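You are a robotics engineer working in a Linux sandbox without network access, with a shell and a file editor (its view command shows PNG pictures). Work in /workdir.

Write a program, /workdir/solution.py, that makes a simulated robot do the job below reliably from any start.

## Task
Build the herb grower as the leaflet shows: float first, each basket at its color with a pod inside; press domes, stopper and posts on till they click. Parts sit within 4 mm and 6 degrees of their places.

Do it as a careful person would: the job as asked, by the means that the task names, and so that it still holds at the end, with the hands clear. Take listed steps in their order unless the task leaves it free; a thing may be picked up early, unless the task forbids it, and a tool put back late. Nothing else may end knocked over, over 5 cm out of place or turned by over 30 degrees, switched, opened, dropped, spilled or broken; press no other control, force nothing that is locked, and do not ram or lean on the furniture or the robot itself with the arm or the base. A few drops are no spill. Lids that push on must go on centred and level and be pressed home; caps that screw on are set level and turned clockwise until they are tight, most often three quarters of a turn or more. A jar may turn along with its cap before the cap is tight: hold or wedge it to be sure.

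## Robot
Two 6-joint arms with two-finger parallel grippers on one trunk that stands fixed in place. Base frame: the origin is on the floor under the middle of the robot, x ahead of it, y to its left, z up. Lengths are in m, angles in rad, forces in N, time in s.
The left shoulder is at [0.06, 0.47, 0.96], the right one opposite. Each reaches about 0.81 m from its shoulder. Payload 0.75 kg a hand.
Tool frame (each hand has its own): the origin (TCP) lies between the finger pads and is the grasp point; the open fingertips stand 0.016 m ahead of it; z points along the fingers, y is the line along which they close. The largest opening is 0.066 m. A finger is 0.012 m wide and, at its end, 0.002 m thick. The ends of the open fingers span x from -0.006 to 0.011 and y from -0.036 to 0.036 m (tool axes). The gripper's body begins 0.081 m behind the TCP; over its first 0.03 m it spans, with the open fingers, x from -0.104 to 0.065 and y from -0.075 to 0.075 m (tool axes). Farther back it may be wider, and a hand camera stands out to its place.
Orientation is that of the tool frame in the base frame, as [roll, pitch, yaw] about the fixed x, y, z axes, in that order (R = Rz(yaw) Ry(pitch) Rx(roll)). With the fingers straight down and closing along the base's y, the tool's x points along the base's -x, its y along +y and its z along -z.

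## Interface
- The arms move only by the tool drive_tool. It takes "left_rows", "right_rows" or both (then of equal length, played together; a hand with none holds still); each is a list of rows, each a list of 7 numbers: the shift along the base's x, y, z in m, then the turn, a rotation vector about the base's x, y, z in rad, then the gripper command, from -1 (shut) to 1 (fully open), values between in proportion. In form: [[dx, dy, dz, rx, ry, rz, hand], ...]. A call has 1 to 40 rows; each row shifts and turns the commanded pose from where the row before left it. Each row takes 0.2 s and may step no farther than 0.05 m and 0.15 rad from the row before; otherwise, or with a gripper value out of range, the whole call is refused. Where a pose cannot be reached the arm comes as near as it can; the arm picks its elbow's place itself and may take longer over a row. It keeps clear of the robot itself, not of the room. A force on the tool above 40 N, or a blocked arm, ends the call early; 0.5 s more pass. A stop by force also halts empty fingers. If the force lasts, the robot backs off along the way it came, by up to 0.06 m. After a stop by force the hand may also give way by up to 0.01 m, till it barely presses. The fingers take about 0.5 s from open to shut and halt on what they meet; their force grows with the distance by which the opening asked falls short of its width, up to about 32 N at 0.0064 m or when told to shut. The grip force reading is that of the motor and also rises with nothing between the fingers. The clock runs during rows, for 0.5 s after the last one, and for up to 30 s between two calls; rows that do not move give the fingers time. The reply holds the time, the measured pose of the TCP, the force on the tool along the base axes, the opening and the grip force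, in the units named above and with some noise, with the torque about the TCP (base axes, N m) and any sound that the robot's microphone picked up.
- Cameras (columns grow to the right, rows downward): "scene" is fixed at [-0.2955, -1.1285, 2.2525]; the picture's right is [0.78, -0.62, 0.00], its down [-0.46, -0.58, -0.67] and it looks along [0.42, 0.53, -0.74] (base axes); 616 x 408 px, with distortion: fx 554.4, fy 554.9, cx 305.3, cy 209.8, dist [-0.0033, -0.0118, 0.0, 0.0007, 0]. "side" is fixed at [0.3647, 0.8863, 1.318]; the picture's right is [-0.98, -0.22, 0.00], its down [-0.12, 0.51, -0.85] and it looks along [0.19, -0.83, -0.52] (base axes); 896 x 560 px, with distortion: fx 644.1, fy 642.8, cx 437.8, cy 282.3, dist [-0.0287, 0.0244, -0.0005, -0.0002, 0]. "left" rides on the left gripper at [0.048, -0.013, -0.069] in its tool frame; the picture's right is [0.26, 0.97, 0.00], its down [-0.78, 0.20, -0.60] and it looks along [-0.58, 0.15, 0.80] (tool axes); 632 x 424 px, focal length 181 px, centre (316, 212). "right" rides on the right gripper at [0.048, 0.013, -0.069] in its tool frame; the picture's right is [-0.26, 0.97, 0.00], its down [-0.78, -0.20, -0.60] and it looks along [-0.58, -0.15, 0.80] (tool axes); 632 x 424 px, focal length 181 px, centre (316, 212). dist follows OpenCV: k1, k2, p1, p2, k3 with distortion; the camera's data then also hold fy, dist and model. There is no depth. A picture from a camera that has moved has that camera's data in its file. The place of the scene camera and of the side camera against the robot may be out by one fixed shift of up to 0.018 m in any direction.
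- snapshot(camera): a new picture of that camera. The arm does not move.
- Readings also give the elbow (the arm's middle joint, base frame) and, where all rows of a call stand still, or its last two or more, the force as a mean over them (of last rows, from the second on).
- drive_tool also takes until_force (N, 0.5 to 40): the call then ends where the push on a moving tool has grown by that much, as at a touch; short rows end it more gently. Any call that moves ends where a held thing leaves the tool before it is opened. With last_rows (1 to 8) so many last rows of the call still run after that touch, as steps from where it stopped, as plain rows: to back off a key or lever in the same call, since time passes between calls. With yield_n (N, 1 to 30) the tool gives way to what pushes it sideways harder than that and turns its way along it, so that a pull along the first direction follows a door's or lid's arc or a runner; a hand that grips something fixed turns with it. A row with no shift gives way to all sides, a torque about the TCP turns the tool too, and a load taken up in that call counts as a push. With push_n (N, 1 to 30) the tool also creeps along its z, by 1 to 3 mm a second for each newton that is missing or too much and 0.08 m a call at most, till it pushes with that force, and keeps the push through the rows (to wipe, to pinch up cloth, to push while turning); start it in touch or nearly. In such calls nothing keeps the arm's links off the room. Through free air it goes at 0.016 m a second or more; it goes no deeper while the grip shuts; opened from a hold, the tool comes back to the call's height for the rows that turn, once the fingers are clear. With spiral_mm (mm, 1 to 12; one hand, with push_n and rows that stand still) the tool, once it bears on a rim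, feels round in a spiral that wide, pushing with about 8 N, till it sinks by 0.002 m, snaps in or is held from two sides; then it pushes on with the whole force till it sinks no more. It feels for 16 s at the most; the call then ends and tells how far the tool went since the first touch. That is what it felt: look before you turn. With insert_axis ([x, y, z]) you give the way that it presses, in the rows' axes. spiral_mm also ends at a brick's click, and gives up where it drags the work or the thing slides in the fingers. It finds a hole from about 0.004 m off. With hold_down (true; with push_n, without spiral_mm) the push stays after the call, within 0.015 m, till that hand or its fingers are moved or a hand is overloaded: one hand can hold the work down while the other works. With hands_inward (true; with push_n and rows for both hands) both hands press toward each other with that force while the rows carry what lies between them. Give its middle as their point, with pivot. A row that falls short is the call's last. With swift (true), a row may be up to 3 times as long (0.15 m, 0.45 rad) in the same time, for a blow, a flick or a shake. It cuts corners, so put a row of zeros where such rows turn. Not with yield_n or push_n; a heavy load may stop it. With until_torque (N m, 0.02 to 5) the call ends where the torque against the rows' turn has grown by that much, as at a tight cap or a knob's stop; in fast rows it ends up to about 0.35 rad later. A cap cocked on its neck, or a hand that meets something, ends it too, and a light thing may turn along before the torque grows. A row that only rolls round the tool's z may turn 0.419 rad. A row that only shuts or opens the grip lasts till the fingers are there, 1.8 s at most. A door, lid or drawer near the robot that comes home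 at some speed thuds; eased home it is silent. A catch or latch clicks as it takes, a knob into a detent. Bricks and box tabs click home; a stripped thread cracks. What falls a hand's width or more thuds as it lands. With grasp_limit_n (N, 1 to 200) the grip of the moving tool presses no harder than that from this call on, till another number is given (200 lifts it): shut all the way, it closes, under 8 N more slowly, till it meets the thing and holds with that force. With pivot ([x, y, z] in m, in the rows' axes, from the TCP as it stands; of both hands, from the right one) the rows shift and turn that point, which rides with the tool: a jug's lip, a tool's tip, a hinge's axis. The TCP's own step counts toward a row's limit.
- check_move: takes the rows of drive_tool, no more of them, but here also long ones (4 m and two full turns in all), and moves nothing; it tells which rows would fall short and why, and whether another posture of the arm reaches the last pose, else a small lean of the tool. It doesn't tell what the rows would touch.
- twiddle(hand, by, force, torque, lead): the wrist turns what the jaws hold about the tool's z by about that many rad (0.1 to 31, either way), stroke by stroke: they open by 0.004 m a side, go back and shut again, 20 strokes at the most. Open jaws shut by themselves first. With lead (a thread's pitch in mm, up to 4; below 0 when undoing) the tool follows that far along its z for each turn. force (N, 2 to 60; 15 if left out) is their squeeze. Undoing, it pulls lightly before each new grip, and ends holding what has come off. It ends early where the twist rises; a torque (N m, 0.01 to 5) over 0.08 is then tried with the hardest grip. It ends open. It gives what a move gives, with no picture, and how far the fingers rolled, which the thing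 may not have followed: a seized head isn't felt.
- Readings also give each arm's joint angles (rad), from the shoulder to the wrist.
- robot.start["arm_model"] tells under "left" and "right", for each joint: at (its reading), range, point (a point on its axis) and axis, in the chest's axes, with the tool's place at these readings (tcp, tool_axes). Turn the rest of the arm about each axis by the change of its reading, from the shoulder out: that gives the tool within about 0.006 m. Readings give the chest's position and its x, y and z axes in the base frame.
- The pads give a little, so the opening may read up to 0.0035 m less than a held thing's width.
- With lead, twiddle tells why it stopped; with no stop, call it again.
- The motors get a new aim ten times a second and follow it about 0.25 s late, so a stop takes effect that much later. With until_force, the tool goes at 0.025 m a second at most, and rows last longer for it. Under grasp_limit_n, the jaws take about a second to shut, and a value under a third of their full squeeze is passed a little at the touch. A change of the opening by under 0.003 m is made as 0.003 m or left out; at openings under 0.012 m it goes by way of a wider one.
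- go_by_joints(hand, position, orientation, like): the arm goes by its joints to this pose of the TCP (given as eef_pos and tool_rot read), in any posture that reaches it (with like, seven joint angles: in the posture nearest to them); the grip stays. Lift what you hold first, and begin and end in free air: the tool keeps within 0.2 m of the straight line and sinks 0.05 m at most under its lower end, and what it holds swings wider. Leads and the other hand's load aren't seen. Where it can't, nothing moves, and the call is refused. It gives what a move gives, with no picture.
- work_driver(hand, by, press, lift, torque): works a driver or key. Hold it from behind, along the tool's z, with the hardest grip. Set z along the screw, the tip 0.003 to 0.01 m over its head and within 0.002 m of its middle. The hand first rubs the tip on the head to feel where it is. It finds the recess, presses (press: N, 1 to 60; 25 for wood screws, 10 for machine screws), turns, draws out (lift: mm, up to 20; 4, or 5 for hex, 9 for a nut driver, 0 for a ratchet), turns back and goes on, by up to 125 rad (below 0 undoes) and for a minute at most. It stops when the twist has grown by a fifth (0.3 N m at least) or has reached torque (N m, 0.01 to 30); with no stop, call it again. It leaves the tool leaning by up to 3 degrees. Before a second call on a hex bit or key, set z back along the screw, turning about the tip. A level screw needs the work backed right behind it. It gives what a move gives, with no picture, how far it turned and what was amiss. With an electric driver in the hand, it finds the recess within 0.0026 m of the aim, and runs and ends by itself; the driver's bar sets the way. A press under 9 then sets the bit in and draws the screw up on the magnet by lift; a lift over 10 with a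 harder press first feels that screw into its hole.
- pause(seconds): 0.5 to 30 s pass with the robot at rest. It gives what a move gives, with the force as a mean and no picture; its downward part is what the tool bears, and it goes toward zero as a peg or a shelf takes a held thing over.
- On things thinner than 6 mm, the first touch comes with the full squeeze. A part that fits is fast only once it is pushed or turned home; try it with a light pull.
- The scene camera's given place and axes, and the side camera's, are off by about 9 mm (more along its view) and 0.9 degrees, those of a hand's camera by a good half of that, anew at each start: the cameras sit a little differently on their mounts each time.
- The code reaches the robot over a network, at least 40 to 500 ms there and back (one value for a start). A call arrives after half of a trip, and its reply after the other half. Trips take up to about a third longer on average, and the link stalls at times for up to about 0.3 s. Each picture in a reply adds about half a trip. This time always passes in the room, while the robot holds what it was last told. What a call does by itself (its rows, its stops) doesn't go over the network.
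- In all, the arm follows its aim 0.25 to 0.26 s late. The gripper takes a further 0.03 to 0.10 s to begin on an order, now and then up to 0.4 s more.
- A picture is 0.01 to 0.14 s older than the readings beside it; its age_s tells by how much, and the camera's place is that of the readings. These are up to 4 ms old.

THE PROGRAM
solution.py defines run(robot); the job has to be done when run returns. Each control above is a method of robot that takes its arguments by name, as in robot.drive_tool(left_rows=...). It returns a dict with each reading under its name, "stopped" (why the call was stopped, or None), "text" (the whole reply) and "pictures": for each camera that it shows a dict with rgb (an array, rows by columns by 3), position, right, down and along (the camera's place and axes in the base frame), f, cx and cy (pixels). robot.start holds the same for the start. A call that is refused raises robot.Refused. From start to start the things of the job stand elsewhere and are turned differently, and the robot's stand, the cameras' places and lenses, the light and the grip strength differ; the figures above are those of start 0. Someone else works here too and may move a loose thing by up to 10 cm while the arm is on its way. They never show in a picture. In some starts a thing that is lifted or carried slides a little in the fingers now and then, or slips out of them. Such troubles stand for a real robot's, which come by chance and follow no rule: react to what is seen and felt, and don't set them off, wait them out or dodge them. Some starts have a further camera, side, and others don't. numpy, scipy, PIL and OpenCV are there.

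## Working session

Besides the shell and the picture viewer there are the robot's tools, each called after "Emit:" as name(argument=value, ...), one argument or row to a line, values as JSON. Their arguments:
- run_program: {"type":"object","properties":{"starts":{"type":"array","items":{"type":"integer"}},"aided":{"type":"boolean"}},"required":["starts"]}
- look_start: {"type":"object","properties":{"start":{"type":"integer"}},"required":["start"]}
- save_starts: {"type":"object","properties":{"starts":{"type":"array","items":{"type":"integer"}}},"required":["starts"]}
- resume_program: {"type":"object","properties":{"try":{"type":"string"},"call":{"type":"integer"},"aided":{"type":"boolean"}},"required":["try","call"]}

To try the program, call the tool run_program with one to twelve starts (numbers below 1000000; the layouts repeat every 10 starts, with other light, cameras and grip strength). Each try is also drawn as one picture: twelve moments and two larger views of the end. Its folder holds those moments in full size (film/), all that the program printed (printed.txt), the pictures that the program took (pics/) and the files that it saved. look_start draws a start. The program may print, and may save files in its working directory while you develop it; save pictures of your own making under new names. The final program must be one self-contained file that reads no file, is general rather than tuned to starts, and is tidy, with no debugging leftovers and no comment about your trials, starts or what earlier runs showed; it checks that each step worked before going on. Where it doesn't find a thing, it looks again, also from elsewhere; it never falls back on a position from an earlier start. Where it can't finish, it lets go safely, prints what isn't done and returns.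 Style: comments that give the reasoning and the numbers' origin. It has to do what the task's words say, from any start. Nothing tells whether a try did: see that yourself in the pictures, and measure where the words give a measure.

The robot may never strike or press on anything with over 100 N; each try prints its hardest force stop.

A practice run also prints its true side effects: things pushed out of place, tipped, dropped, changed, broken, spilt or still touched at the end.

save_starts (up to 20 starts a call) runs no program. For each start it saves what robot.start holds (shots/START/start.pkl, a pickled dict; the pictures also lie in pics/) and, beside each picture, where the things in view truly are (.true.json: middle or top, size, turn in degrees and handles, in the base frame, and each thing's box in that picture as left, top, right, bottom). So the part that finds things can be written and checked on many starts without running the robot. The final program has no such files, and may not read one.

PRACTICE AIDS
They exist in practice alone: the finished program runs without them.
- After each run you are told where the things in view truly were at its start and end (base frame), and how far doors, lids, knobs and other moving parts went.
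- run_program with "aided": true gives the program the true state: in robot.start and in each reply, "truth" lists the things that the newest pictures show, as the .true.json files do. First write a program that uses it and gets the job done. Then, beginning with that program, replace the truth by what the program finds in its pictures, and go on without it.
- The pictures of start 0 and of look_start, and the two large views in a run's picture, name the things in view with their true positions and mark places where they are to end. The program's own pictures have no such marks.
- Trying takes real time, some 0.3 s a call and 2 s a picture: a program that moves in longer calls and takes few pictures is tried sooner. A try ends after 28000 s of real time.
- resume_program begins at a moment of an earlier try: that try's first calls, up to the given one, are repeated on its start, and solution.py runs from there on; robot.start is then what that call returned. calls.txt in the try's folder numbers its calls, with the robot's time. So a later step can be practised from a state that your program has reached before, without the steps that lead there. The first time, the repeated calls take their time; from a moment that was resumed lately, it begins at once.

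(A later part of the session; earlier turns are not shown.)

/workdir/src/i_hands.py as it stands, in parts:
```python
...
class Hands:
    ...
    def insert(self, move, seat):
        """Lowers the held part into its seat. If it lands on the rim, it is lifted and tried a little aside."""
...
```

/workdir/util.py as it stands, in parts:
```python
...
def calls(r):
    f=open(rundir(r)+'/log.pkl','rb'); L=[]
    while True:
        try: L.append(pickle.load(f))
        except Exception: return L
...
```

```bash
cd /workdir && python - <<'E'
import sys; sys.path.insert(0,'/workdir'); import util, numpy as np
L=util.calls('/workdir/runs/016_start200')
for i,(n,kw,r) in enumerate(L):
    t=r.get('time_s',0)
    if 319<t<345:
        T={x['name']:x for x in r.get('truth') or []}
        s=' '.join(f"{k[-6:]} {T[k]['centre']} {T[k]['yaw']} {T[k]['tilt']}" for k in('stoneware trough','planting deck') if k in T)
        a='left' if 'left_rows' in kw or kw.get('camera')=='left' else 'right'
        print(i,round(t,1),n,a,r.get(a+'_eef_pos'),r.get(a+'_wrist_force'),r.get(a+'_grip_width'),s)
E
grep -n "" runs/016_start200/out.txt | sed -n '/^[0-9]*:319 /,/^[0-9]*:346 /p' | cut -c1-160; python - <<'E'
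import sys,glob; sys.path.insert(0,'/workdir'); import util, numpy as np
# does the deck ever rise after it has been seated, in any aided run?
for d in sorted(glob.glob('/workdir/runs/01*_start*')):
    try: L=util.calls(d)
    except Exception: continue
    seated=False; last=None
    for n,kw,r in L:
        T={x['name']:x for x in r.get('truth') or []}
        if 'planting deck' in T and 'stoneware trough' in T:
            a,b=T['planting deck'],T['stoneware trough']; dz=round((a['centre'][2]-b['centre'][2])*1000); near=np.hypot(*np.subtract(a['centre'],b['centre'])[:2])<.005
            if near and dz==34 and a['tilt']==0: seated=True
            st=(dz,a['tilt'],b['tilt'])
            if seated and st!=last and (dz>35 or b['tilt']>0): print(d[-12:],r.get('time_s'),st)
            last=st
E
```

```text
129 319.4 drive_tool left [0.32, 0.1339, 0.9803] [7.2, -8.8, 0.6] 0.0256 trough [0.497, 0.131, 0.773] 26.0 0 g deck [0.498, 0.131, 0.807] 26.0 0
131 326.3 drive_tool left [0.3767, 0.0737, 1.0059] [-5.1, 5.5, -1.2] 0.0256 trough [0.497, 0.131, 0.773] 26.0 0 g deck [0.498, 0.131, 0.807] 26.0 0
133 328.6 drive_tool left [0.375, 0.0733, 0.9682] [15.1, -17.3, 2.2] 0.0256 trough [0.497, 0.131, 0.773] 26.0 0 g deck [0.498, 0.131, 0.807] 26.0 0
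134 330.1 drive_tool left [0.3748, 0.0729, 0.9515] [1.5, -2.7, 5.1] 0.0256 trough [0.497, 0.131, 0.773] 26.0 0 g deck [0.498, 0.131, 0.807] 26.0 0
135 331.6 drive_tool left [0.3748, 0.0728, 0.9513] [1.9, -2.3, -1.8] 0.0256 trough [0.497, 0.131, 0.773] 26.0 0 g deck [0.498, 0.131, 0.807] 26.0 0
136 333.3 drive_tool left [0.3748, 0.0728, 0.9514] [-0.4, 0.5, -0.4] 0.0075 trough [0.497, 0.131, 0.773] 26.0 0 g deck [0.498, 0.131, 0.807] 26.0 0
137 334.6 drive_tool left [0.3733, 0.0731, 0.9513] [13.6, -17.6, 0.8] 0.0075 trough [0.497, 0.131, 0.773] 26.0 0 g deck [0.498, 0.131, 0.807] 26.0 0
138 335.8 drive_tool left [0.373, 0.0731, 0.9513] [5.6, -8.4, 4.8] 0.0075 trough [0.497, 0.131, 0.773] 26.0 0 g deck [0.498, 0.131, 0.807] 26.0 0
139 337.1 drive_tool left [0.3738, 0.072, 0.9504] [-4.3, 5.3, 16.2] 0.0075 trough [0.497, 0.132, 0.773] 26.0 0 g deck [0.495, 0.132, 0.81] 27.0 3
140 338.6 drive_tool left [0.3736, 0.0724, 0.9461] [1.8, -3.6, 23.8] 0.0075 trough [0.497, 0.132, 0.773] 26.0 0 g deck [0.495, 0.133, 0.81] 27.0 3
141 340.1 drive_tool left [0.3729, 0.072, 0.946] [-2.1, 3.2, -0.3] 0.0075 trough [0.497, 0.132, 0.773] 26.0 0 g deck [0.495, 0.133, 0.81] 27.0 3
142 341.5 drive_tool left [0.3729, 0.072, 0.946] [-2.3, 2.8, -0.4] 0.0075 trough [0.497, 0.132, 0.773] 26.0 0 g deck [0.495, 0.133, 0.81] 27.0 3
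143 343.2 drive_tool left [0.3728, 0.0721, 0.9462] [-4.6, 7.9, -4.4] 0.0255 trough [0.497, 0.132, 0.773] 26.0 0 g deck [0.495, 0.133, 0.81] 27.0 3
102:319 confirm deck 0.95 1 [0.8 0.8 0.6] [-0.   0.   0.4]
103:319 find post False 2.31 0.9 [374.2  70.6 776.8] [ 0.8  0.1 57.3]
104:319   [40] measure
105:319   [40] measure
106:319 seated? post [-0.5  0.4  2.5] 0.84 [-0.2  0.1]
107:326 confirm post 0.88 0.3 [ 0.1 -0.2  0.2] [ 0.2 -0.2  0.1]
108:326   [41] hover
109:332 down [ 1.1  0.9  1.  -5.7 -1.1  2.1] tilt 0.66
110:333 shut post 7.5 8.4 33.7 [ 1.1  0.9  0.9 -5.7 -1.1  2.1]
111:336 press 6 [-0.3 -0.   0.  -1.7 -2.6 -0.1] [5.6, -8.4, 4.8] 7.5
112:337 press 11 [ 0.5 -1.1 -0.9 -0.9 -7.  -1.5] [-4.3, 5.3, 16.2] 7.5
113:339    ! 140 heard: snap
114:339 press 16 [ 0.3 -0.7 -5.2  4.6 -2.7 -1.6] [1.8, -3.6, 23.8] 7.5
115:340 pushed post [-0.2 -0.7 -2.8  8.5 -2.2 -3.4]
116:346 ===== post
/010_start43 261.6 (70, 0, 0)
/010_start43 263.6 (78, 0, 0)
/010_start43 265.7 (66, 1, 0)
/010_start43 266.7 (63, 1, 0)
/010_start43 268.8 (64, 1, 0)
/010_start43 270.2 (55, 4, 0)
/010_start43 271.6 (50, 7, 0)
/010_start43 273.4 (70, 7, 0)
/010_start43 275.4 (80, 7, 0)
/010_start43 278.2 (70, 4, 0)
/010_start43 279.2 (69, 5, 0)
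/010_start43 282.9 (55, 4, 0)
/010_start43 284.1 (49, 4, 0)
/010_start43 285.5 (40, 2, 0)
/010_start43 287.0 (37, 1, 0)
/010_start43 288.8 (73, 1, 0)
/010_start43 290.5 (81, 2, 0)
/010_start43 293.2 (70, 3, 0)
/010_start43 295.2 (67, 4, 0)
/010_start43 296.4 (69, 3, 0)
/010_start43 298.1 (58, 3, 0)
/010_start43 299.5 (52, 6, 0)
/010_start43 301.0 (49, 7, 0)
/010_start43 302.6 (74, 7, 0)
/010_start43 304.6 (83, 7, 0)
/010_start43 307.5 (70, 6, 0)
/010_start43 308.5 (69, 6, 0)
/010_start43 309.6 (66, 6, 0)
/010_start43 310.6 (68, 6, 0)
/010_start43 312.2 (56, 6, 0)
/010_start43 313.6 (50, 7, 0)
/010_start43 315.0 (49, 7, 0)
/010_start43 316.6 (75, 7, 0)
/010_start43 318.6 (81, 7, 0)
/010_start43 None (82, 7, 0)
/010_start43 321.2 (67, 7, 0)
/010_start43 322.3 (65, 7, 0)
/010_start43 323.7 (52, 7, 0)
/010_start43 325.0 (44, 4, 0)
/010_start43 326.2 (37, 2, 0)
/010_start43 330.5 (68, 0, 0)
/010_start43 332.4 (77, 1, 0)
/010_start43 None (77, 0, 0)
/010_start43 335.3 (64, 4, 0)
/010_start43 336.4 (65, 4, 0)
/010_start43 337.8 (54, 4, 0)
/010_start43 339.2 (46, 4, 0)
/010_start43 340.6 (38, 4, 0)
/010_start43 369.7 (89, 0, 0)
/010_start43 372.0 (79, 1, 0)
/010_start43 374.1 (66, 1, 0)
/010_start43 377.2 (64, 1, 0)
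/010_start43 378.6 (52, 0, 0)
/010_start43 380.0 (45, 1, 0)
/010_start43 381.4 (39, 1, 0)
/010_start43 382.8 (37, 1, 0)
/010_start43 384.6 (70, 1, 0)
/010_start43 386.6 (79, 2, 0)
/010_start43 388.7 (65, 1, 0)
/010_start43 389.7 (62, 1, 0)
/010_start43 390.7 (65, 1, 0)
/010_start43 393.3 (56, 3, 0)
/010_start43 394.8 (67, 3, 0)
/010_start43 396.7 (77, 2, 0)
/010_start43 398.8 (66, 1, 0)
/010_start43 400.5 (52, 1, 0)
/010_start43 401.9 (46, 1, 0)
/010_start43 403.3 (40, 1, 0)
/010_start43 405.0 (70, 1, 0)
/010_start43 406.7 (77, 1, 0)
/010_start43 408.6 (66, 1, 0)
/010_start43 409.6 (64, 1, 0)
/010_start43 411.1 (53, 1, 0)
/010_start43 412.5 (45, 1, 0)
/010_start43 413.9 (38, 1, 0)
/010_start43 415.3 (37, 1, 0)
/010_start43 417.1 (70, 0, 0)
/010_start43 419.3 (89, 0, 0)
/010_start43 421.6 (66, 1, 0)
/010_start43 422.6 (64, 1, 0)
/010_start43 423.6 (63, 1, 0)
/010_start43 424.6 (66, 1, 0)
/010_start43 426.2 (53, 1, 0)
/010_start43 427.7 (44, 1, 0)
/010_start43 429.1 (39, 1, 0)
/010_start43 430.5 (37, 1, 0)
/010_start43 432.4 (69, 1, 0)
/010_start43 434.5 (87, 1, 0)
/010_start43 436.8 (66, 1, 0)
/010_start43 437.9 (64, 1, 0)
/010_start43 438.9 (65, 1, 0)
/010_start43 439.9 (64, 1, 0)
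/010_start43 441.4 (54, 1, 0)
/010_start43 442.8 (47, 1, 0)
/010_start43 444.2 (38, 2, 0)
/010_start43 447.7 (71, 1, 0)
/010_start43 449.9 (90, 1, 0)
/010_start43 452.2 (68, 1, 0)
/010_start43 453.2 (67, 1, 0)
/010_start43 454.2 (66, 1, 0)
/010_start43 455.6 (55, 1, 0)
/010_start43 457.0 (45, 1, 0)
/010_start43 458.4 (40, 0, 0)
/010_start43 459.8 (37, 3, 0)
/010_start43 461.7 (72, 3, 0)
/010_start43 463.9 (90, 4, 0)
/010_start43 466.2 (68, 1, 0)
/010_start43 467.2 (64, 1, 0)
/010_start43 468.2 (66, 1, 0)
/010_start43 469.8 (55, 1, 0)
/010_start43 471.3 (47, 1, 0)
/010_start43 472.7 (38, 2, 0)
/010_start43 476.1 (72, 0, 0)
/010_start43 478.3 (91, 1, 0)
/010_start43 480.6 (64, 1, 0)
/010_start43 481.7 (66, 1, 0)
/010_start43 483.1 (53, 1, 0)
/010_start43 484.3 (46, 1, 0)
/010_start43 485.8 (39, 1, 0)
/010_start43 487.2 (37, 2, 0)
/010_start43 489.0 (70, 3, 0)
/010_start43 491.6 (119, 2, 0)
/010_start43 494.3 (66, 1, 0)
/010_start43 496.4 (65, 1, 0)
/010_start43 499.0 (57, 3, 0)
/010_start43 500.4 (50, 6, 0)
/010_start43 501.8 (40, 0, 0)
/010_start43 503.2 (37, 3, 0)
/010_start43 505.1 (72, 3, 0)
/010_start43 507.1 (82, 4, 0)
/010_start43 509.1 (65, 0, 0)
/010_start43 510.1 (66, 1, 0)
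/010_start43 511.2 (68, 1, 0)
/010_start43 512.2 (66, 1, 0)
/010_start43 513.8 (54, 1, 0)
/010_start43 515.2 (46, 1, 0)
/010_start43 516.6 (38, 1, 0)
/010_start43 518.0 (37, 1, 0)
/010_start43 519.9 (70, 1, 0)
/010_start43 522.4 (120, 1, 0)
/010_start43 525.1 (65, 1, 0)
/010_start43 527.7 (52, 0, 0)
/010_start43 529.0 (43, 1, 0)
/010_start43 530.2 (36, 1, 0)
/010_start43 533.6 (69, 0, 0)
/010_start43 535.8 (87, 0, 0)
/010_start43 538.1 (65, 1, 0)
/010_start43 539.2 (64, 1, 0)
/010_start43 540.2 (63, 1, 0)
/010_start43 541.6 (55, 4, 0)
/010_start43 543.0 (50, 7, 0)
/010_start43 544.7 (71, 7, 0)
/010_start43 546.9 (99, 15, 0)
/010_start43 550.5 (65, 6, 0)
/010_start43 552.3 (48, 6, 0)
/010_start43 553.6 (42, 3, 0)
/010_start43 554.8 (38, 2, 0)
/010_start43 559.1 (37, 3, 0)
/010_start43 580.6 (38, 3, 0)
/010_start43 582.8 (93, 3, 0)
/010_start43 None (94, 3, 0)
/010_start43 585.1 (75, 1, 0)
/010_start43 587.2 (65, 1, 0)
/010_start43 588.2 (64, 1, 0)
/010_start43 590.2 (65, 1, 0)
/010_start43 591.9 (51, 1, 0)
/010_start43 593.1 (44, 1, 0)
/010_start43 594.5 (38, 1, 0)
/010_start43 596.1 (37, 1, 0)
/010_start43 597.9 (70, 1, 0)
/010_start43 599.7 (79, 2, 0)
/010_start43 602.4 (63, 0, 0)
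/010_start43 603.5 (61, 0, 0)
/010_start43 604.9 (55, 4, 0)
/010_start43 606.3 (66, 3, 0)
/010_start43 608.2 (75, 2, 0)
/010_start43 611.2 (67, 1, 0)
/010_start43 612.2 (66, 1, 0)
/010_start43 616.1 (53, 1, 0)
/010_start43 617.5 (43, 1, 0)
/010_start43 618.9 (40, 1, 0)
/010_start43 620.3 (37, 1, 0)
/010_start43 622.1 (70, 1, 0)
/010_start43 624.3 (88, 1, 0)
/010_start43 626.6 (65, 1, 0)
/010_start43 627.6 (64, 1, 0)
/010_start43 630.1 (53, 1, 0)
/010_start43 631.5 (44, 1, 0)
/010_start43 632.9 (38, 1, 0)
/010_start43 634.3 (37, 1, 0)
/010_start43 636.1 (70, 1, 0)
/010_start43 638.1 (79, 1, 0)
/010_start43 640.2 (65, 1, 0)
/010_start43 641.9 (55, 3, 0)
/010_start43 643.3 (50, 7, 0)
/010_start43 644.7 (49, 7, 0)
/010_start43 646.3 (73, 7, 0)
/010_start43 648.5 (92, 7, 0)
/010_start43 651.6 (69, 6, 0)
/010_start43 652.7 (66, 6, 0)
/010_start43 653.8 (68, 6, 0)
/010_start43 656.4 (55, 6, 0)
/010_start43 657.6 (47, 5, 0)
/010_start43 659.0 (39, 1, 0)
/010_start43 660.4 (37, 1, 0)
/010_start43 662.2 (72, 1, 0)
/010_start43 664.4 (90, 2, 0)
/010_start43 667.6 (69, 3, 0)
/010_start43 668.6 (67, 3, 0)
/010_start43 670.0 (56, 3, 0)
/010_start43 671.5 (47, 3, 0)
/010_start43 672.7 (40, 3, 0)
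/010_start43 674.1 (39, 3, 0)
/010_start43 676.0 (75, 3, 0)
/010_start43 677.9 (82, 4, 0)
/010_start43 680.8 (67, 1, 0)
/010_start43 682.2 (54, 1, 0)
/010_start43 683.4 (45, 1, 0)
/010_start43 684.6 (41, 1, 0)
/010_start43 686.0 (39, 2, 0)
/010_start43 687.8 (73, 1, 0)
/010_start43 690.0 (93, 2, 0)
/010_start43 692.3 (65, 1, 0)
/010_start43 693.7 (53, 1, 0)
/010_start43 695.1 (46, 1, 0)
/010_start43 696.5 (40, 1, 0)
/010_start43 698.0 (37, 3, 0)
/010_start43 699.8 (71, 4, 0)
/010_start43 702.4 (118, 3, 0)
/010_start43 705.0 (67, 1, 0)
/010_start43 706.1 (66, 1, 0)
/010_start43 709.8 (53, 1, 0)
/010_start43 711.2 (45, 1, 0)
/010_start43 712.6 (40, 0, 0)
/010_start43 714.2 (69, 0, 0)
/010_start43 716.0 (77, 0, 0)
/010_start43 717.9 (66, 1, 0)
/010_start43 718.9 (63, 1, 0)
/010_start43 720.0 (65, 1, 0)
/010_start43 721.6 (52, 1, 0)
/010_start43 723.0 (45, 1, 0)
/010_start43 724.4 (38, 1, 0)
/010_start43 727.9 (69, 0, 0)
/010_start43 729.9 (78, 0, 0)
/010_start43 732.0 (66, 1, 0)
/010_start43 734.0 (65, 1, 0)
/010_start43 735.7 (52, 1, 0)
/010_start43 736.9 (44, 1, 0)
/010_start43 738.3 (36, 1, 0)
/010_start43 741.8 (68, 1, 0)
/010_start43 743.8 (76, 1, 0)
/010_start43 745.9 (66, 1, 0)
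/010_start43 746.9 (61, 1, 0)
/010_start43 747.9 (65, 1, 0)
/010_start43 749.5 (53, 1, 0)
/010_start43 750.9 (45, 1, 0)
/010_start43 752.4 (39, 1, 0)
/010_start43 753.8 (38, 3, 0)
/010_start43 755.6 (71, 3, 0)
/010_start43 757.4 (106, 9, 0)
/010_start43 760.1 (63, 0, 0)
/010_start43 761.9 (44, 0, 0)
/010_start43 763.1 (40, 0, 0)
/010_start43 764.6 (41, 1, 0)
/010_start43 766.2 (37, 3, 0)
/010_start43 792.9 (92, 3, 0)
/010_start43 795.2 (77, 1, 0)
/010_start43 797.3 (65, 1, 0)
/010_start43 799.3 (62, 1, 0)
/010_start43 801.8 (53, 1, 0)
/010_start43 803.2 (45, 1, 0)
/010_start43 804.6 (38, 2, 0)
/010_start43 806.0 (37, 1, 0)
/010_start43 807.8 (71, 1, 0)
/010_start43 809.8 (79, 1, 0)
/010_start43 811.9 (66, 1, 0)
/010_start43 812.9 (63, 1, 0)
/010_start43 813.9 (65, 1, 0)
/010_start43 815.5 (58, 3, 0)
/010_start43 816.9 (70, 2, 0)
/010_start43 818.7 (78, 2, 0)
/010_start43 820.6 (66, 2, 0)
/010_start43 821.8 (65, 2, 0)
/010_start43 822.8 (64, 2, 0)
/010_start43 824.4 (56, 4, 0)
/010_start43 825.8 (68, 3, 0)
/010_start43 827.8 (76, 3, 0)
/010_start43 829.9 (64, 2, 0)
/010_start43 830.9 (63, 2, 0)
/010_start43 831.9 (62, 2, 0)
/010_start43 833.1 (64, 2, 0)
/010_start43 834.7 (55, 4, 0)
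/010_start43 836.1 (50, 7, 0)
/010_start43 839.1 (70, 4, 0)
/010_start43 841.5 (89, 5, 0)
/010_start43 844.5 (67, 3, 0)
/010_start43 846.6 (65, 3, 0)
/010_start43 849.2 (57, 3, 0)
/010_start43 850.7 (50, 7, 0)
/010_start43 852.1 (49, 7, 0)
/010_start43 853.7 (74, 7, 0)
/010_start43 855.4 (81, 7, 0)
/010_start43 858.1 (68, 6, 0)
/010_start43 859.2 (65, 6, 0)
/010_start43 860.2 (68, 7, 0)
/010_start43 861.8 (54, 7, 0)
/010_start43 863.0 (47, 5, 0)
/010_start43 864.4 (39, 2, 0)
/010_start43 865.9 (37, 1, 0)
/010_start43 867.7 (70, 1, 0)
/010_start43 869.6 (79, 1, 0)
/010_start43 872.5 (68, 2, 0)
/010_start43 873.5 (67, 2, 0)
/010_start43 874.5 (65, 2, 0)
/010_start43 875.5 (69, 2, 0)
/010_start43 877.2 (57, 3, 0)
/010_start43 878.6 (50, 7, 0)
/010_start43 880.0 (49, 7, 0)
/010_start43 881.6 (74, 7, 0)
/010_start43 883.6 (82, 7, 0)
/010_start43 886.5 (66, 6, 0)
/010_start43 887.5 (66, 7, 0)
/010_start43 888.9 (56, 7, 0)
/010_start43 890.3 (50, 7, 0)
/010_start43 893.3 (72, 7, 0)
/010_start43 895.5 (91, 8, 0)
/010_start43 898.8 (67, 7, 0)
/010_start43 899.8 (66, 7, 0)
/010_start43 900.8 (63, 7, 0)
/010_start43 901.8 (66, 7, 0)
/010_start43 903.4 (54, 7, 0)
/010_start43 904.9 (49, 7, 0)
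/010_start43 906.5 (69, 7, 0)
/010_start43 908.6 (88, 7, 0)
/010_start43 911.8 (64, 6, 0)
/010_start43 913.4 (51, 6, 0)
/010_start43 914.8 (50, 7, 0)
/010_start43 916.4 (70, 7, 0)
/010_start43 917.8 (78, 7, 0)
/010_start43 920.2 (63, 7, 0)
/010_start43 921.2 (60, 7, 0)
/010_start43 923.2 (61, 7, 0)
/010_start43 924.6 (52, 7, 0)
/010_start43 926.1 (42, 3, 0)
/010_start43 927.5 (39, 3, 0)
/010_start43 929.2 (65, 3, 0)
/010_start43 930.9 (74, 4, 0)
/010_start43 933.5 (65, 1, 0)
/010_start43 934.5 (63, 1, 0)
/010_start43 936.5 (64, 1, 0)
/010_start43 938.1 (53, 1, 0)
/010_start43 939.5 (45, 1, 0)
/010_start43 940.9 (39, 1, 0)
/010_start43 942.6 (68, 1, 0)
/010_start43 944.7 (89, 2, 0)
/010_start43 947.2 (65, 1, 0)
/010_start43 948.2 (62, 1, 0)
/010_start43 949.6 (56, 3, 0)
/010_start43 951.0 (69, 3, 0)
/010_start43 953.0 (106, 13, 0)
/010_start43 956.8 (65, 2, 0)
/010_start43 958.6 (47, 2, 0)
/010_start43 959.8 (42, 2, 0)
/010_start43 961.0 (41, 1, 0)
/010_start43 964.1 (37, 3, 0)
/010_start43 984.0 (39, 3, 0)
/010_start43 986.2 (95, 3, 0)
/010_start43 988.5 (75, 1, 0)
/010_start43 990.6 (63, 1, 0)
/010_start43 993.6 (62, 1, 0)
/010_start43 995.0 (53, 5, 0)
/010_start43 996.5 (50, 7, 0)
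/010_start43 998.1 (70, 6, 0)
/010_start43 1000.3 (90, 6, 0)
/010_start43 1003.5 (71, 6, 0)
/010_start43 1004.5 (68, 6, 0)
/010_start43 1005.9 (58, 6, 0)
/010_start43 1007.3 (52, 7, 0)
/010_start43 1008.7 (50, 7, 0)
/010_start43 1010.3 (76, 7, 0)
/010_start43 1012.3 (85, 7, 0)
/010_start43 1016.8 (99, 10, 0)
/010_start43 1020.5 (66, 2, 0)
/010_start43 1022.2 (48, 2, 0)
/010_start43 1023.5 (42, 2, 0)
/010_start43 1024.7 (38, 2, 0)
/010_start43 1025.9 (37, 1, 0)
/010_start43 1056.1 (38, 1, 0)
/010_start43 1058.3 (94, 1, 0)
/010_start43 1061.6 (77, 1, 0)
/010_start43 1063.7 (66, 1, 0)
/010_start43 1064.7 (65, 1, 0)
/010_start43 1065.7 (62, 1, 0)
/010_start43 1066.8 (64, 1, 0)
/010_start43 1068.4 (58, 2, 0)
/010_start43 1069.8 (69, 2, 0)
/010_start43 1072.0 (87, 2, 0)
/010_start43 1074.3 (65, 1, 0)
/010_start43 1076.3 (63, 1, 0)
/010_start43 1077.4 (64, 1, 0)
/010_start43 1079.0 (57, 3, 0)
/010_start43 1080.4 (69, 3, 0)
/010_start43 1082.4 (77, 2, 0)
/010_start43 1084.5 (67, 1, 0)
/010_start43 1085.5 (66, 1, 0)
/010_start43 1086.5 (62, 1, 0)
/010_start43 1087.6 (64, 1, 0)
/010_start43 1089.2 (57, 3, 0)
/010_start43 1090.6 (69, 3, 0)
/010_start43 1092.6 (77, 2, 0)
/010_start43 1094.7 (66, 1, 0)
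< truncated lines 440-1354 >
...1.2 (43, 5, 0)
/011_start59 452.5 (37, 4, 0)
/011_start59 466.4 (38, 3, 0)
/011_start59 480.0 (37, 3, 0)
/011_start59 481.3 (38, 3, 0)
/011_start59 483.4 (82, 3, 0)
/011_start59 485.2 (92, 3, 0)
/011_start59 487.9 (76, 3, 0)
/011_start59 488.9 (81, 4, 0)
/011_start59 490.0 (80, 3, 0)
/011_start59 492.5 (66, 3, 0)
/011_start59 493.8 (56, 3, 0)
/011_start59 495.2 (49, 3, 0)
/011_start59 496.5 (43, 3, 0)
/011_start59 497.5 (40, 3, 0)
/011_start59 505.2 (38, 3, 0)
/011_start59 506.5 (42, 3, 0)
/011_start59 514.2 (37, 3, 0)
/011_start59 515.5 (41, 3, 0)
/011_start59 517.5 (84, 3, 0)
/011_start59 519.6 (95, 3, 0)
/011_start59 522.7 (78, 3, 0)
/011_start59 523.7 (79, 3, 0)
/011_start59 524.8 (82, 4, 0)
/011_start59 526.5 (68, 3, 0)
/011_start59 527.8 (62, 3, 0)
/011_start59 529.2 (54, 5, 0)
/011_start59 530.5 (50, 6, 0)
/011_start59 538.4 (45, 4, 0)
/011_start59 545.9 (41, 2, 0)
/011_start59 547.1 (46, 3, 0)
/011_start59 554.8 (43, 4, 0)
/011_start59 562.3 (39, 1, 0)
/011_start59 563.6 (43, 1, 0)
/011_start59 565.6 (87, 1, 0)
/011_start59 567.5 (96, 1, 0)
/011_start59 570.4 (82, 2, 0)
/011_start59 571.5 (83, 2, 0)
/011_start59 575.1 (66, 1, 0)
/011_start59 576.4 (62, 2, 0)
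/011_start59 577.9 (53, 2, 0)
/011_start59 579.1 (46, 2, 0)
/011_start59 580.3 (41, 2, 0)
/011_start59 598.0 (37, 3, 0)
/011_start59 600.1 (69, 2, 0)
/011_start59 601.4 (66, 2, 0)
/011_start59 602.6 (65, 2, 0)
/011_start59 605.7 (89, 1, 0)
/011_start59 608.9 (76, 1, 0)
/011_start59 610.1 (79, 1, 0)
/011_start59 611.4 (81, 1, 0)
/011_start59 612.5 (81, 2, 0)
/011_start59 614.0 (68, 1, 0)
/011_start59 615.2 (62, 2, 0)
/011_start59 616.5 (53, 1, 0)
/011_start59 617.8 (44, 1, 0)
/011_start59 618.9 (42, 2, 0)
/011_start59 625.1 (38, 3, 0)
/011_start59 631.4 (38, 2, 0)
/011_start59 632.9 (45, 2, 0)
/011_start59 639.2 (40, 2, 0)
/011_start59 645.5 (40, 1, 0)
/011_start59 646.9 (46, 1, 0)
/011_start59 649.0 (89, 1, 0)
/011_start59 650.9 (102, 0, 0)
/011_start59 653.8 (82, 1, 0)
/011_start59 654.8 (84, 1, 0)
/011_start59 655.9 (87, 1, 0)
/011_start59 658.7 (72, 1, 0)
/011_start59 660.0 (65, 1, 0)
/011_start59 661.2 (53, 0, 0)
/011_start59 662.5 (47, 1, 0)
/011_start59 663.6 (45, 1, 0)
/011_start59 668.0 (38, 3, 0)
/011_start59 689.2 (93, 3, 0)
/011_start59 691.7 (80, 0, 0)
/011_start59 694.0 (65, 1, 0)
/011_start59 695.0 (68, 0, 0)
/011_start59 696.1 (65, 0, 0)
/011_start59 697.2 (66, 0, 0)
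/011_start59 698.9 (54, 0, 0)
/011_start59 700.3 (48, 0, 0)
/011_start59 701.8 (40, 0, 0)
/011_start59 703.3 (38, 3, 0)
/011_start59 709.5 (38, 4, 0)
/011_start59 715.8 (37, 3, 0)
/011_start59 723.4 (38, 4, 0)
/011_start59 729.6 (37, 3, 0)
/011_start59 734.0 (76, 3, 0)
/011_start59 736.0 (86, 3, 0)
/011_start59 738.3 (65, 1, 0)
/011_start59 739.4 (69, 1, 0)
/011_start59 740.5 (68, 0, 0)
/011_start59 741.5 (66, 0, 0)
/011_start59 743.2 (50, 1, 0)
/011_start59 744.5 (47, 0, 0)
/011_start59 746.0 (40, 0, 0)
/011_start59 747.5 (38, 3, 0)
/011_start59 761.5 (37, 3, 0)
/011_start59 768.0 (38, 4, 0)
/011_start59 774.2 (37, 5, 0)
/011_start59 778.4 (38, 5, 0)
/011_start59 780.1 (37, 5, 0)
/011_start59 812.6 (93, 5, 0)
/011_start59 816.2 (121, 12, 0)
/011_start59 819.8 (63, 11, 0)
/011_start59 822.0 (64, 11, 0)
/011_start59 823.0 (65, 11, 0)
/011_start59 824.5 (55, 11, 0)
/011_start59 826.0 (46, 7, 0)
/011_start59 827.5 (39, 4, 0)
/011_start59 834.8 (38, 4, 0)
/011_start59 840.9 (37, 4, 0)
/011_start59 842.5 (36, 8, 0)
/011_start59 854.7 (36, 9, 0)
/011_start59 858.2 (73, 9, 0)
/011_start59 860.2 (83, 9, 0)
/011_start59 863.5 (65, 0, 0)
/011_start59 864.5 (70, 1, 0)
/011_start59 865.6 (66, 1, 0)
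/011_start59 867.1 (58, 2, 0)
/011_start59 868.6 (51, 5, 0)
/011_start59 876.3 (48, 4, 0)
/011_start59 882.6 (45, 3, 0)
/011_start59 884.3 (39, 4, 0)
/011_start59 890.7 (37, 5, 0)
/011_start59 897.0 (37, 7, 0)
/011_start59 901.5 (75, 7, 0)
/011_start59 904.8 (100, 14, 0)
/011_start59 909.2 (63, 1, 0)
/011_start59 911.3 (49, 6, 0)
/011_start59 915.7 (48, 18, 0)
/011_start59 918.0 (41, 13, 0)
/011_start60 370.8 (75, 0, 0)
/011_start60 372.9 (85, 0, 0)
/011_start60 376.0 (70, 0, 0)
/011_start60 378.6 (61, 0, 0)
/011_start60 380.2 (56, 3, 0)
/011_start60 381.4 (55, 3, 0)
/011_start60 382.9 (50, 6, 0)
/011_start60 384.2 (50, 7, 0)
/011_start60 392.0 (46, 3, 0)
/011_start60 393.5 (39, 1, 0)
/011_start60 401.2 (38, 1, 0)
/011_start60 402.6 (37, 1, 0)
/011_start60 404.6 (78, 1, 0)
/011_start60 406.7 (89, 2, 0)
/011_start60 417.2 (53, 2, 0)
/011_start60 None (52, 2, 0)
/011_start60 461.8 (42, 0, 0)
/011_start60 470.1 (71, 0, 0)
/011_start60 472.5 (56, 4, 0)
/011_start60 475.9 (55, 5, 0)
/011_start60 477.6 (50, 7, 0)
/011_start60 481.5 (58, 7, 0)
/011_start60 483.6 (68, 7, 0)
/011_start60 486.0 (56, 3, 0)
/011_start60 488.9 (50, 6, 0)
/011_start60 492.8 (58, 6, 0)
/011_start60 494.4 (59, 6, 0)
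/011_start60 502.0 (48, 12, 0)
/011_start60 546.1 (41, 0, 0)
/011_start60 None (42, 0, 0)
/011_start60 554.4 (78, 0, 0)
/011_start60 556.8 (62, 1, 0)
/011_start60 559.5 (50, 1, 0)
/011_start60 560.8 (42, 1, 0)
/011_start60 562.2 (37, 1, 0)
/011_start60 635.9 (89, 0, 0)
/011_start60 639.4 (80, 0, 0)
/011_start60 641.7 (64, 1, 0)
/011_start60 642.9 (65, 1, 0)
/011_start60 644.0 (65, 0, 0)
/011_start60 645.1 (66, 0, 0)
/011_start60 646.8 (55, 0, 0)
/011_start60 648.3 (45, 1, 0)
/011_start60 649.9 (40, 0, 0)
/011_start60 651.4 (37, 3, 0)
/011_start60 702.8 (90, 0, 0)
/011_start60 706.1 (82, 0, 0)
/011_start60 708.5 (66, 1, 0)
/011_start60 710.0 (55, 1, 0)
/011_start60 711.5 (47, 1, 0)
/011_start60 713.1 (39, 0, 0)
/011_start61 400.5 (74, 1, 0)
/011_start61 402.8 (84, 0, 0)
/011_start61 406.1 (85, 0, 0)
/011_start61 414.5 (45, 1, 0)
/011_start61 475.2 (43, 0, 0)
/011_start61 484.2 (95, 0, 0)
/011_start61 None (94, 0, 0)
/011_start61 487.3 (71, 0, 0)
/011_start61 490.0 (72, 0, 0)
/011_start61 493.2 (57, 0, 0)
/011_start61 494.8 (49, 0, 0)
/011_start61 496.5 (41, 0, 0)
/011_start62 320.1 (74, 0, 0)
/011_start62 322.0 (82, 0, 0)
/011_start62 324.1 (68, 3, 0)
/011_start62 325.1 (69, 4, 0)
/011_start62 326.1 (64, 3, 0)
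/011_start62 328.5 (51, 3, 0)
/011_start62 329.7 (46, 3, 0)
/011_start62 330.9 (40, 3, 0)
/011_start62 369.3 (73, 4, 0)
/011_start62 371.6 (92, 3, 0)
/011_start62 379.4 (202, 4, 0)
/011_start62 384.1 (44, 4, 0)
/011_start62 431.9 (43, 0, 0)
/011_start62 437.3 (202, 2, 0)
/011_start62 442.1 (95, 0, 0)
/011_start62 None (94, 0, 0)
/011_start62 444.3 (70, 1, 0)
/011_start62 445.3 (70, 0, 0)
/011_start62 446.3 (68, 0, 0)
/011_start62 448.7 (58, 0, 0)
/011_start62 450.1 (50, 0, 0)
/011_start62 451.5 (41, 0, 0)
/011_start62 454.5 (36, 0, 0)
/011_start63 288.2 (72, 0, 0)
/011_start63 290.2 (81, 0, 0)
/011_start63 None (82, 0, 0)
/011_start63 293.1 (67, 1, 0)
/011_start63 294.1 (64, 0, 0)
/011_start63 295.1 (65, 0, 0)
/011_start63 297.5 (55, 1, 0)
/011_start63 298.9 (46, 1, 0)
/011_start63 300.5 (39, 1, 0)
/011_start63 301.9 (38, 3, 0)
/011_start63 309.3 (36, 2, 0)
/011_start63 325.4 (34, 1, 1)
/011_start63 336.0 (76, 0, 0)
/011_start63 338.2 (96, 0, 0)
/011_start63 341.2 (70, 3, 0)
/011_start63 342.3 (68, 3, 0)
/011_start63 343.7 (60, 1, 0)
/011_start63 345.1 (54, 4, 0)
/011_start63 346.6 (43, 3, 0)
/011_start63 348.0 (38, 2, 0)
/011_start63 364.9 (37, 1, 0)
/011_start63 366.7 (63, 2, 0)
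/011_start63 367.9 (67, 2, 0)
/011_start63 369.1 (70, 2, 0)
/011_start63 370.9 (72, 2, 0)
/011_start63 373.9 (65, 6, 0)
/011_start63 375.1 (67, 6, 0)
/011_start63 376.1 (64, 6, 0)
/011_start63 377.3 (67, 6, 0)
/011_start63 378.8 (58, 7, 0)
/011_start63 380.0 (53, 8, 0)
/011_start63 381.2 (50, 7, 0)
/011_start63 396.5 (49, 7, 0)
/011_start63 402.9 (50, 7, 0)
/011_start63 412.4 (79, 7, 0)
/011_start63 414.1 (87, 7, 0)
/011_start63 416.6 (78, 6, 0)
/011_start63 417.6 (75, 7, 0)
/011_start63 418.8 (79, 7, 0)
/011_start63 419.8 (79, 6, 0)
/011_start63 421.4 (66, 6, 0)
/011_start63 422.6 (58, 7, 0)
/011_start63 423.9 (49, 6, 0)
/011_start63 425.1 (42, 2, 0)
/011_start63 426.1 (41, 1, 0)
/011_start63 433.8 (37, 1, 0)
/011_start63 435.0 (38, 2, 0)
/011_start63 443.7 (37, 1, 0)
/011_start63 445.7 (82, 1, 0)
/011_start63 447.2 (92, 1, 0)
/011_start63 449.9 (74, 4, 0)
/011_start63 451.0 (75, 4, 0)
/011_start63 453.0 (78, 4, 0)
/011_start63 454.7 (64, 4, 0)
/011_start63 455.9 (56, 4, 0)
/011_start63 457.1 (49, 4, 0)
/011_start63 458.6 (41, 4, 0)
/011_start63 459.8 (40, 4, 0)
/011_start63 467.5 (38, 3, 0)
/011_start63 474.9 (37, 1, 0)
/011_start63 491.0 (37, 1, 0)
/011_start63 492.2 (41, 2, 0)
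/011_start63 494.2 (84, 2, 0)
/011_start63 496.0 (91, 2, 0)
/011_start63 498.6 (80, 2, 0)
/011_start63 500.3 (66, 2, 0)
/011_start63 501.5 (64, 2, 0)
/011_start63 502.8 (63, 1, 0)
/011_start63 521.2 (70, 2, 0)
/011_start63 522.4 (70, 3, 0)
/011_start63 523.6 (71, 3, 0)
/011_start63 525.6 (84, 3, 0)
/011_start63 528.2 (76, 2, 0)
/011_start63 529.2 (74, 2, 0)
/011_start63 530.5 (78, 2, 0)
/011_start63 531.5 (79, 2, 0)
/011_start63 533.1 (65, 2, 0)
/011_start63 534.3 (63, 1, 0)
/011_start63 541.8 (61, 0, 0)
/011_start63 547.8 (63, 1, 0)
/011_start63 549.9 (61, 2, 0)
/011_start63 556.3 (59, 1, 0)
/011_start63 562.7 (62, 0, 0)
/011_start63 564.5 (61, 2, 0)
/011_start63 566.3 (81, 1, 0)
/011_start63 568.3 (101, 7, 0)
/011_start63 571.2 (79, 1, 0)
/011_start63 572.2 (78, 1, 0)
/011_start63 573.6 (65, 1, 0)
/011_start63 574.9 (62, 1, 0)
/011_start63 582.4 (60, 1, 0)
/011_start63 588.4 (61, 0, 0)
/011_start63 590.4 (60, 2, 0)
/011_start63 596.8 (59, 2, 0)
/011_start63 603.2 (60, 0, 0)
/011_start63 605.1 (59, 2, 0)
/011_start63 607.7 (83, 2, 0)
/011_start63 609.5 (91, 1, 0)
/011_start63 612.1 (79, 0, 0)
/011_start63 613.1 (79, 1, 0)
/011_start63 614.5 (67, 0, 0)
/011_start63 616.0 (61, 0, 0)
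/011_start63 617.4 (60, 1, 0)
/011_start63 625.0 (59, 2, 0)
/011_start63 631.2 (60, 1, 0)
/011_start63 633.0 (59, 2, 0)
/011_start63 639.4 (58, 2, 0)
/011_start63 645.7 (59, 1, 0)
/011_start63 647.5 (58, 2, 0)
/011_start63 650.1 (83, 2, 0)
/011_start63 651.5 (80, 2, 0)
/011_start63 659.2 (227, 10, 0)
/011_start63 666.5 (67, 8, 0)
/011_start63 715.6 (43, 0, 0)
/011_start63 None (44, 0, 0)
/011_start63 723.7 (202, 0, 0)
/011_start63 730.7 (76, 3, 0)
/011_start63 733.4 (65, 1, 0)
/011_start63 734.4 (64, 1, 0)
/011_start63 735.4 (64, 0, 0)
/011_start63 737.0 (54, 5, 0)
/011_start63 738.4 (49, 6, 0)
/011_start63 745.9 (47, 11, 0)
/011_start63 752.1 (45, 13, 0)
/011_start63 753.9 (36, 14, 0)
/011_start63 760.3 (38, 24, 0)
/011_start63 766.8 (37, 17, 0)
/011_start63 770.9 (74, 17, 0)
/011_start63 772.9 (81, 17, 0)
/011_start63 782.9 (204, 21, 0)
/011_start63 789.9 (46, 20, 0)
/011_start63 842.3 (42, 0, 0)
/011_start63 850.2 (201, 1, 0)
/011_start63 857.2 (81, 1, 0)
/011_start63 859.4 (69, 1, 0)
/011_start63 860.4 (67, 1, 0)
/011_start63 861.4 (65, 1, 0)
/011_start63 862.4 (68, 1, 0)
/011_start63 864.0 (54, 1, 0)
/011_start63 865.2 (48, 1, 0)
/011_start63 866.6 (42, 1, 0)
/011_start63 867.9 (40, 1, 0)
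/011_start63 869.3 (37, 3, 0)
/012_start71 1599.5 (36, 1, 0)
/012_start71 1601.0 (37, 1, 0)
/012_start72 375.0 (72, 0, 0)
/012_start72 376.5 (74, 0, 0)
/012_start72 381.8 (198, 2, 0)
/012_start72 386.6 (43, 0, 0)
/012_start72 436.3 (43, 0, 0)
/012_start72 442.1 (198, 2, 0)
/012_start72 447.0 (91, 0, 0)
/012_start72 449.5 (68, 1, 0)
/012_start72 450.6 (67, 1, 0)
/012_start72 452.1 (56, 0, 0)
/012_start72 453.7 (46, 0, 0)
/012_start72 455.0 (39, 0, 0)
/012_start72 456.3 (37, 2, 0)
/012_start72 469.6 (36, 0, 0)
/012_start73 376.1 (89, 0, 0)
/012_start73 None (90, 0, 0)
/012_start73 380.0 (99, 8, 0)
/012_start73 383.7 (76, 9, 0)
/012_start73 385.0 (74, 9, 0)
/012_start73 388.1 (64, 9, 0)
/012_start73 389.8 (56, 9, 0)
/012_start73 391.4 (46, 9, 0)
/012_start73 393.0 (40, 6, 0)
/012_start73 398.2 (38, 3, 0)
/012_start73 403.1 (38, 2, 0)
/012_start73 404.4 (38, 1, 0)
/012_start73 408.0 (80, 1, 0)
/012_start73 412.1 (89, 9, 0)
/012_start73 415.9 (55, 2, 0)
/012_start73 418.1 (37, 1, 0)
/012_start73 419.7 (37, 1, 1)
/012_start73 421.4 (38, 1, 0)
/012_start74 376.4 (36, 3, 0)
/012_start74 377.6 (37, 2, 0)
/012_start74 379.8 (78, 2, 0)
/012_start74 387.4 (194, 11, 0)
/012_start74 393.1 (46, 1, 0)
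/012_start74 471.4 (43, 0, 0)
/012_start74 479.6 (198, 1, 0)
/012_start74 486.6 (84, 0, 0)
/012_start74 None (83, 0, 0)
/012_start74 488.9 (69, 0, 0)
/012_start74 492.0 (67, 0, 0)
/012_start74 493.5 (57, 1, 0)
/012_start74 494.8 (49, 0, 0)
/012_start74 496.2 (41, 0, 0)
/013_start78 200.2 (40, 5, 0)
/013_start78 201.2 (41, 4, 0)
/013_start78 204.2 (82, 4, 0)
/013_start78 212.4 (210, 6, 0)
/013_start78 218.9 (54, 6, 0)
/013_start78 269.8 (42, 0, 0)
/013_start78 277.0 (200, 0, 0)
/013_start78 283.4 (82, 1, 0)
/013_start78 285.6 (69, 1, 0)
/013_start78 286.6 (68, 1, 0)
/013_start78 288.2 (56, 1, 0)
/013_start78 289.7 (48, 1, 0)
/013_start78 291.1 (39, 1, 0)
/013_start79 818.2 (38, 2, 0)
/013_start80 1475.8 (37, 3, 0)
/013_start80 1485.5 (37, 2, 0)
/013_start80 1489.3 (37, 3, 0)
/013_start82 260.1 (36, 0, 0)
/013_start83 210.9 (44, 10, 0)
/013_start83 212.1 (46, 10, 0)
/013_start83 215.0 (87, 10, 0)
/013_start83 216.6 (89, 10, 0)
/013_start83 224.1 (217, 11, 0)
/013_start83 231.2 (58, 11, 0)
/013_start83 291.8 (43, 0, 0)
/013_start83 299.9 (197, 1, 0)
/013_start83 307.0 (76, 1, 0)
/013_start83 309.3 (66, 1, 0)
/013_start83 310.4 (62, 1, 0)
/013_start83 311.5 (67, 1, 0)
/013_start83 312.6 (64, 1, 0)
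/013_start83 314.1 (54, 1, 0)
/013_start83 315.6 (46, 1, 0)
/013_start83 317.2 (38, 1, 0)
/013_start94 208.6 (36, 0, 0)
/015_start89 414.2 (72, 0, 0)
/015_start89 416.0 (74, 0, 0)
/015_start89 423.8 (42, 1, 0)
/015_start89 480.7 (44, 0, 0)
/015_start89 490.2 (78, 1, 0)
/015_start89 493.1 (65, 0, 0)
/015_start89 494.5 (65, 1, 0)
/015_start89 495.8 (67, 1, 0)
/015_start89 497.5 (56, 0, 0)
/015_start89 499.2 (46, 0, 0)
/015_start89 500.7 (40, 0, 0)
/015_start89 502.4 (37, 2, 0)
/015_start89 3147.2 (34, 2, 2)
016_start200 337.1 (37, 3, 0)
016_start205 220.5 (40, 4, 0)
016_start205 223.2 (78, 4, 0)
016_start205 224.6 (78, 3, 0)
016_start205 231.9 (202, 5, 0)
016_start205 238.9 (48, 5, 0)
016_start205 285.5 (43, 0, 0)
016_start205 294.5 (197, 1, 0)
016_start205 301.4 (83, 1, 0)
016_start205 303.4 (69, 1, 0)
016_start205 304.9 (54, 1, 0)
016_start205 306.1 (47, 1, 0)
016_start205 307.4 (40, 1, 0)
016_start205 308.8 (45, 11, 0)
016_start205 313.5 (40, 6, 0)
016_start205 318.1 (39, 5, 0)
016_start205 319.3 (41, 5, 0)
016_start205 322.1 (82, 5, 0)
016_start205 330.8 (208, 6, 0)
016_start205 337.8 (54, 5, 0)
016_start205 383.1 (42, 0, 0)
016_start205 392.1 (197, 1, 0)
016_start205 399.0 (79, 1, 0)
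016_start205 400.9 (67, 1, 0)
016_start205 404.4 (53, 1, 0)
016_start205 405.6 (46, 1, 0)
016_start205 406.7 (39, 0, 0)
016_start206 789.0 (33, 6, 6)
016_start206 793.7 (32, 18, 18)
016_start208 263.8 (34, 1, 1)
016_start209 232.9 (74, 0, 0)
016_start209 241.8 (43, 2, 0)
016_start209 283.9 (43, 0, 0)
016_start209 291.6 (83, 0, 0)
016_start209 293.6 (66, 0, 0)
016_start209 294.6 (69, 1, 0)
016_start209 295.6 (67, 0, 0)
016_start209 296.9 (56, 0, 0)
016_start209 298.3 (48, 0, 0)
016_start209 299.7 (39, 0, 0)
```

```bash
cd /workdir && python - <<'E'
import sys,glob; sys.path.insert(0,'/workdir'); import util, numpy as np
for d in sorted(glob.glob('/workdir/runs/01[1-6]_start*')):
    try: L=util.calls(d)
    except Exception: continue
    H=[]
    for n,kw,r in L:
        T={x['name']:x for x in r.get('truth') or []}
        if 'planting deck' in T and 'stoneware trough' in T and r.get('time_s'):
            a,b=T['planting deck'],T['stoneware trough']; H.append((r['time_s'],round((a['centre'][2]-b['centre'][2])*1000),a['tilt'],b['tilt'],np.hypot(*np.subtract(a['centre'],b['centre'])[:2])<.006))
    t0=[int(l.split()[0]) for l in open(d+'/out.txt') if '=====' in l and 'float' not in l and 'deck' not in l]
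    if not t0: continue
    B=[h for h in H if h[0]>t0[0] and (h[1]>35 or h[3]>0)]
    if B: print(d[-12:],'stage starts',t0[0],'bad',len(B),B[0][:4],B[-1][:4],'end',H[-1][:4])
E
```

```text
/012_start71 stage starts 305 bad 2 (1599.5, 36, 1, 0) (1601.0, 37, 1, 0) end (1843.8, 34, 0, 0)
/013_start79 stage starts 246 bad 72 (818.2, 38, 2, 0) (984.5, 38, 2, 0) end (984.5, 38, 2, 0)
/013_start80 stage starts 250 bad 10 (1475.8, 37, 3, 0) (1497.3, 37, 3, 0) end (1497.3, 37, 3, 0)
/015_start89 stage starts 527 bad 1 (3147.2, 34, 2, 2) (3147.2, 34, 2, 2) end (3859.8, 34, 0, 0)
016_start200 stage starts 249 bad 199 (337.1, 37, 3, 0) (1142.3, 37, 3, 0) end (1142.3, 37, 3, 0)
016_start206 stage starts 234 bad 2 (789.0, 33, 6, 6) (793.7, 32, 18, 18) end (1288.6, 34, 0, 0)
016_start208 stage starts 221 bad 1 (263.8, 34, 1, 1) (263.8, 34, 1, 1) end (551.9, 34, 0, 0)
```

```bash
cd /workdir && python dev/tr.py 012_start71 1590 1606 deck trough '' | cut -c1-150 | tail -12; echo; python dev/tr.py 013_start79 805 820 deck trough '' | cut -c1-150 | tail -8; echo; python dev/tr.py 013_start80 1462 1478 deck trough '' | cut -c1-150 | tail -8; echo; python dev/tr.py 016_start208 245 275 deck trough '' | cut -c1-170 | tail -16
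```

```text
1590 above (0, 0) [ 0.3 -0.7 14.6 -3.2  3.  -3.8] tilt 10.03   TRUE 0.0 0.0 34 yaw 0 tilt 0 z[800, 814]
1591 lower 2.5 2.29 [-0.2 -0.   2.3 -1.2  3.9 -0.2] [2.6, 2.4, 4.7]   TRUE 0.0 0.0 34 yaw 0 tilt 0 z[800, 814]
1593 lower -3.0 -1.0 [ 0.   0.4 -1.   2.3 -0.6  4.3] [3.2, 2.7, 6.8]   TRUE 0.0 0.0 34 yaw 0 tilt 0 z[800, 814]
1594 press 4.5 [-0.   0.1 -0.2 -5.5 -6.9  5.4] [-5.8, -7.2, 11.0] 28.4   TRUE 0.0 0.0 34 yaw 0 tilt 0 z[800, 814]
1596 press 9.0 [ -0.    0.1  -0.3 -11.6 -13.4  15. ] [-1.7, -1.2, 17.9] 28.4   TRUE 0.0 0.0 34 yaw 0 tilt 0 z[800, 814]
1598    ! 764 heard: snap   TRUE 0.0 0.0 34 yaw 0 tilt 0 z[800, 814]
1598 press 13.5 [ -0.3   0.   -1.2 -17.4 -18.2  17.3] [-2.4, -2.0, 21.7] 28.4   TRUE 0.0 0.0 34 yaw 0 tilt 0 z[800, 814]
1600 short 1.22 [  0.2   1.5   1.3 -18.4 -14.3  21. ]   TRUE 0.0 0.0 36 yaw 0 tilt 1 z[800, 818]
1605 ===== post   TRUE 0.0 0.0 34 yaw 0 tilt 0 z[800, 814]

808   [97] held   TRUE -0.5 -0.9 34 yaw 0 tilt 0 z[800, 814]
808 confirm deck 0.93 1 [-2.4 -2.2  0.1] [0. 0. 0.]   TRUE -0.5 -0.9 34 yaw 0 tilt 0 z[800, 814]
808 confirm green basket 0.82 0.74 [-0.2 -0.2  0. ] [ 0.  -0.  -0.7]   TRUE -0.5 -0.9 34 yaw 0 tilt 0 z[800, 814]
808   [97] line up   TRUE -0.5 -0.9 34 yaw 0 tilt 0 z[800, 814]
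811 above (0, 0) [ 0.2 -0.3 18.  -1.6  0.1 -2.4] tilt 19.83   TRUE -0.5 -0.9 34 yaw 0 tilt 0 z[800, 814]
812 variant 2 40.3   TRUE -0.5 -0.9 34 yaw 0 tilt 0 z[800, 814]
818    ! 366 stopped in row 13 (right hand): the force on the tool passed its limit at 40 N (the readings are from after the    TRUE 4.6 -3.9 38 yaw -
818 mid 7.23   TRUE 4.6 -3.9 38 yaw -3 tilt 2 z[800, 822]

1464 in hand dome 0 0.75 0.28 first 0.75 0.28 [-0.4 -0.1 -0.4] [ 0.  -0.2  0.1] w 40.5   TRUE 0.4 0.9 34 yaw 0 tilt 0 z[800, 814]
1464   [168] held   TRUE 0.4 0.9 34 yaw 0 tilt 0 z[800, 814]
1464 confirm deck 0.91 1 [0.4 0.9 0.6] [-0.  0.  0.]   TRUE 0.4 0.9 34 yaw 0 tilt 0 z[800, 814]
1464 confirm red basket 0.93 0.76 [-0.3 -0.  -0. ] [-0.  -0.  -1.9]   TRUE 0.4 0.9 34 yaw 0 tilt 0 z[800, 814]
1464   [168] line up   TRUE 0.4 0.9 34 yaw 0 tilt 0 z[800, 814]
1466 above (0, 0) [-0.5  0.1 18.  -2.1 -1.1  2.5] tilt 10.08   TRUE 0.4 0.9 34 yaw 0 tilt 0 z[800, 814]
1468 variant 3 40.5   TRUE 0.4 0.9 34 yaw 0 tilt 0 z[800, 814]
1476    ! 712 heard: pop, thud, thud, thud, thud   TRUE -0.9 -1.8 37 yaw 1 tilt 3 z[800, 821]

252   [35] held   TRUE -0.9 1.1 34 yaw 0 tilt 0 z[800, 814]
252 confirm deck hidden   TRUE -0.9 1.1 34 yaw 0 tilt 0 z[800, 814]
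252 confirm trough hidden   TRUE -0.9 1.1 34 yaw 0 tilt 0 z[800, 814]
252   [35] line up   TRUE -0.9 1.1 34 yaw 0 tilt 0 z[800, 814]
258 above (0, 0) [ 0.2 -0.5 22.4 -3.1  1.  -0.6] tilt 33.8   TRUE -0.9 1.1 34 yaw 0 tilt 0 z[800, 814]
260 lower 12.0 13.51 [ 1.3  0.5 13.5 -2.9 -2.4 -2.2] [9.6, -4.1, 7.2]   TRUE -0.9 1.1 34 yaw 0 tilt 0 z[800, 814]
261 lower 4.5 11.95 [  2.6  -0.6  11.9  -6.1 -12.9  -1.9] [11.1, -3.1, 8.8]   TRUE -0.9 1.1 34 yaw 0 tilt 0 z[800, 814]
262 lower 4.5 10.58 [  2.7  -1.   10.5  -7.1 -17.9  -0.3] [4.8, -1.7, 5.4]   TRUE -0.9 1.1 34 yaw 0 tilt 0 z[800, 814]
262 SKIP bear   TRUE -0.9 1.1 34 yaw 0 tilt 0 z[800, 814]
262 short 10.58 [  2.7  -1.   10.5  -7.1 -17.9  -0.3]   TRUE -0.9 1.1 34 yaw 0 tilt 0 z[800, 814]
268   [36] backdrop   TRUE -0.0 0.0 34 yaw 0 tilt 0 z[800, 814]
272 in hand post 2 2.33 0.94 -0.82 [-0.3 -2.7  0.2] w 13.3   TRUE -0.0 0.0 34 yaw 0 tilt 0 z[800, 814]
272   [37] held   TRUE -0.0 0.0 34 yaw 0 tilt 0 z[800, 814]
272 confirm deck hidden   TRUE -0.0 0.0 34 yaw 0 tilt 0 z[800, 814]
272 confirm trough hidden   TRUE -0.0 0.0 34 yaw 0 tilt 0 z[800, 814]
272   [37] line up   TRUE -0.0 0.0 34 yaw 0 tilt 0 z[800, 814]
```

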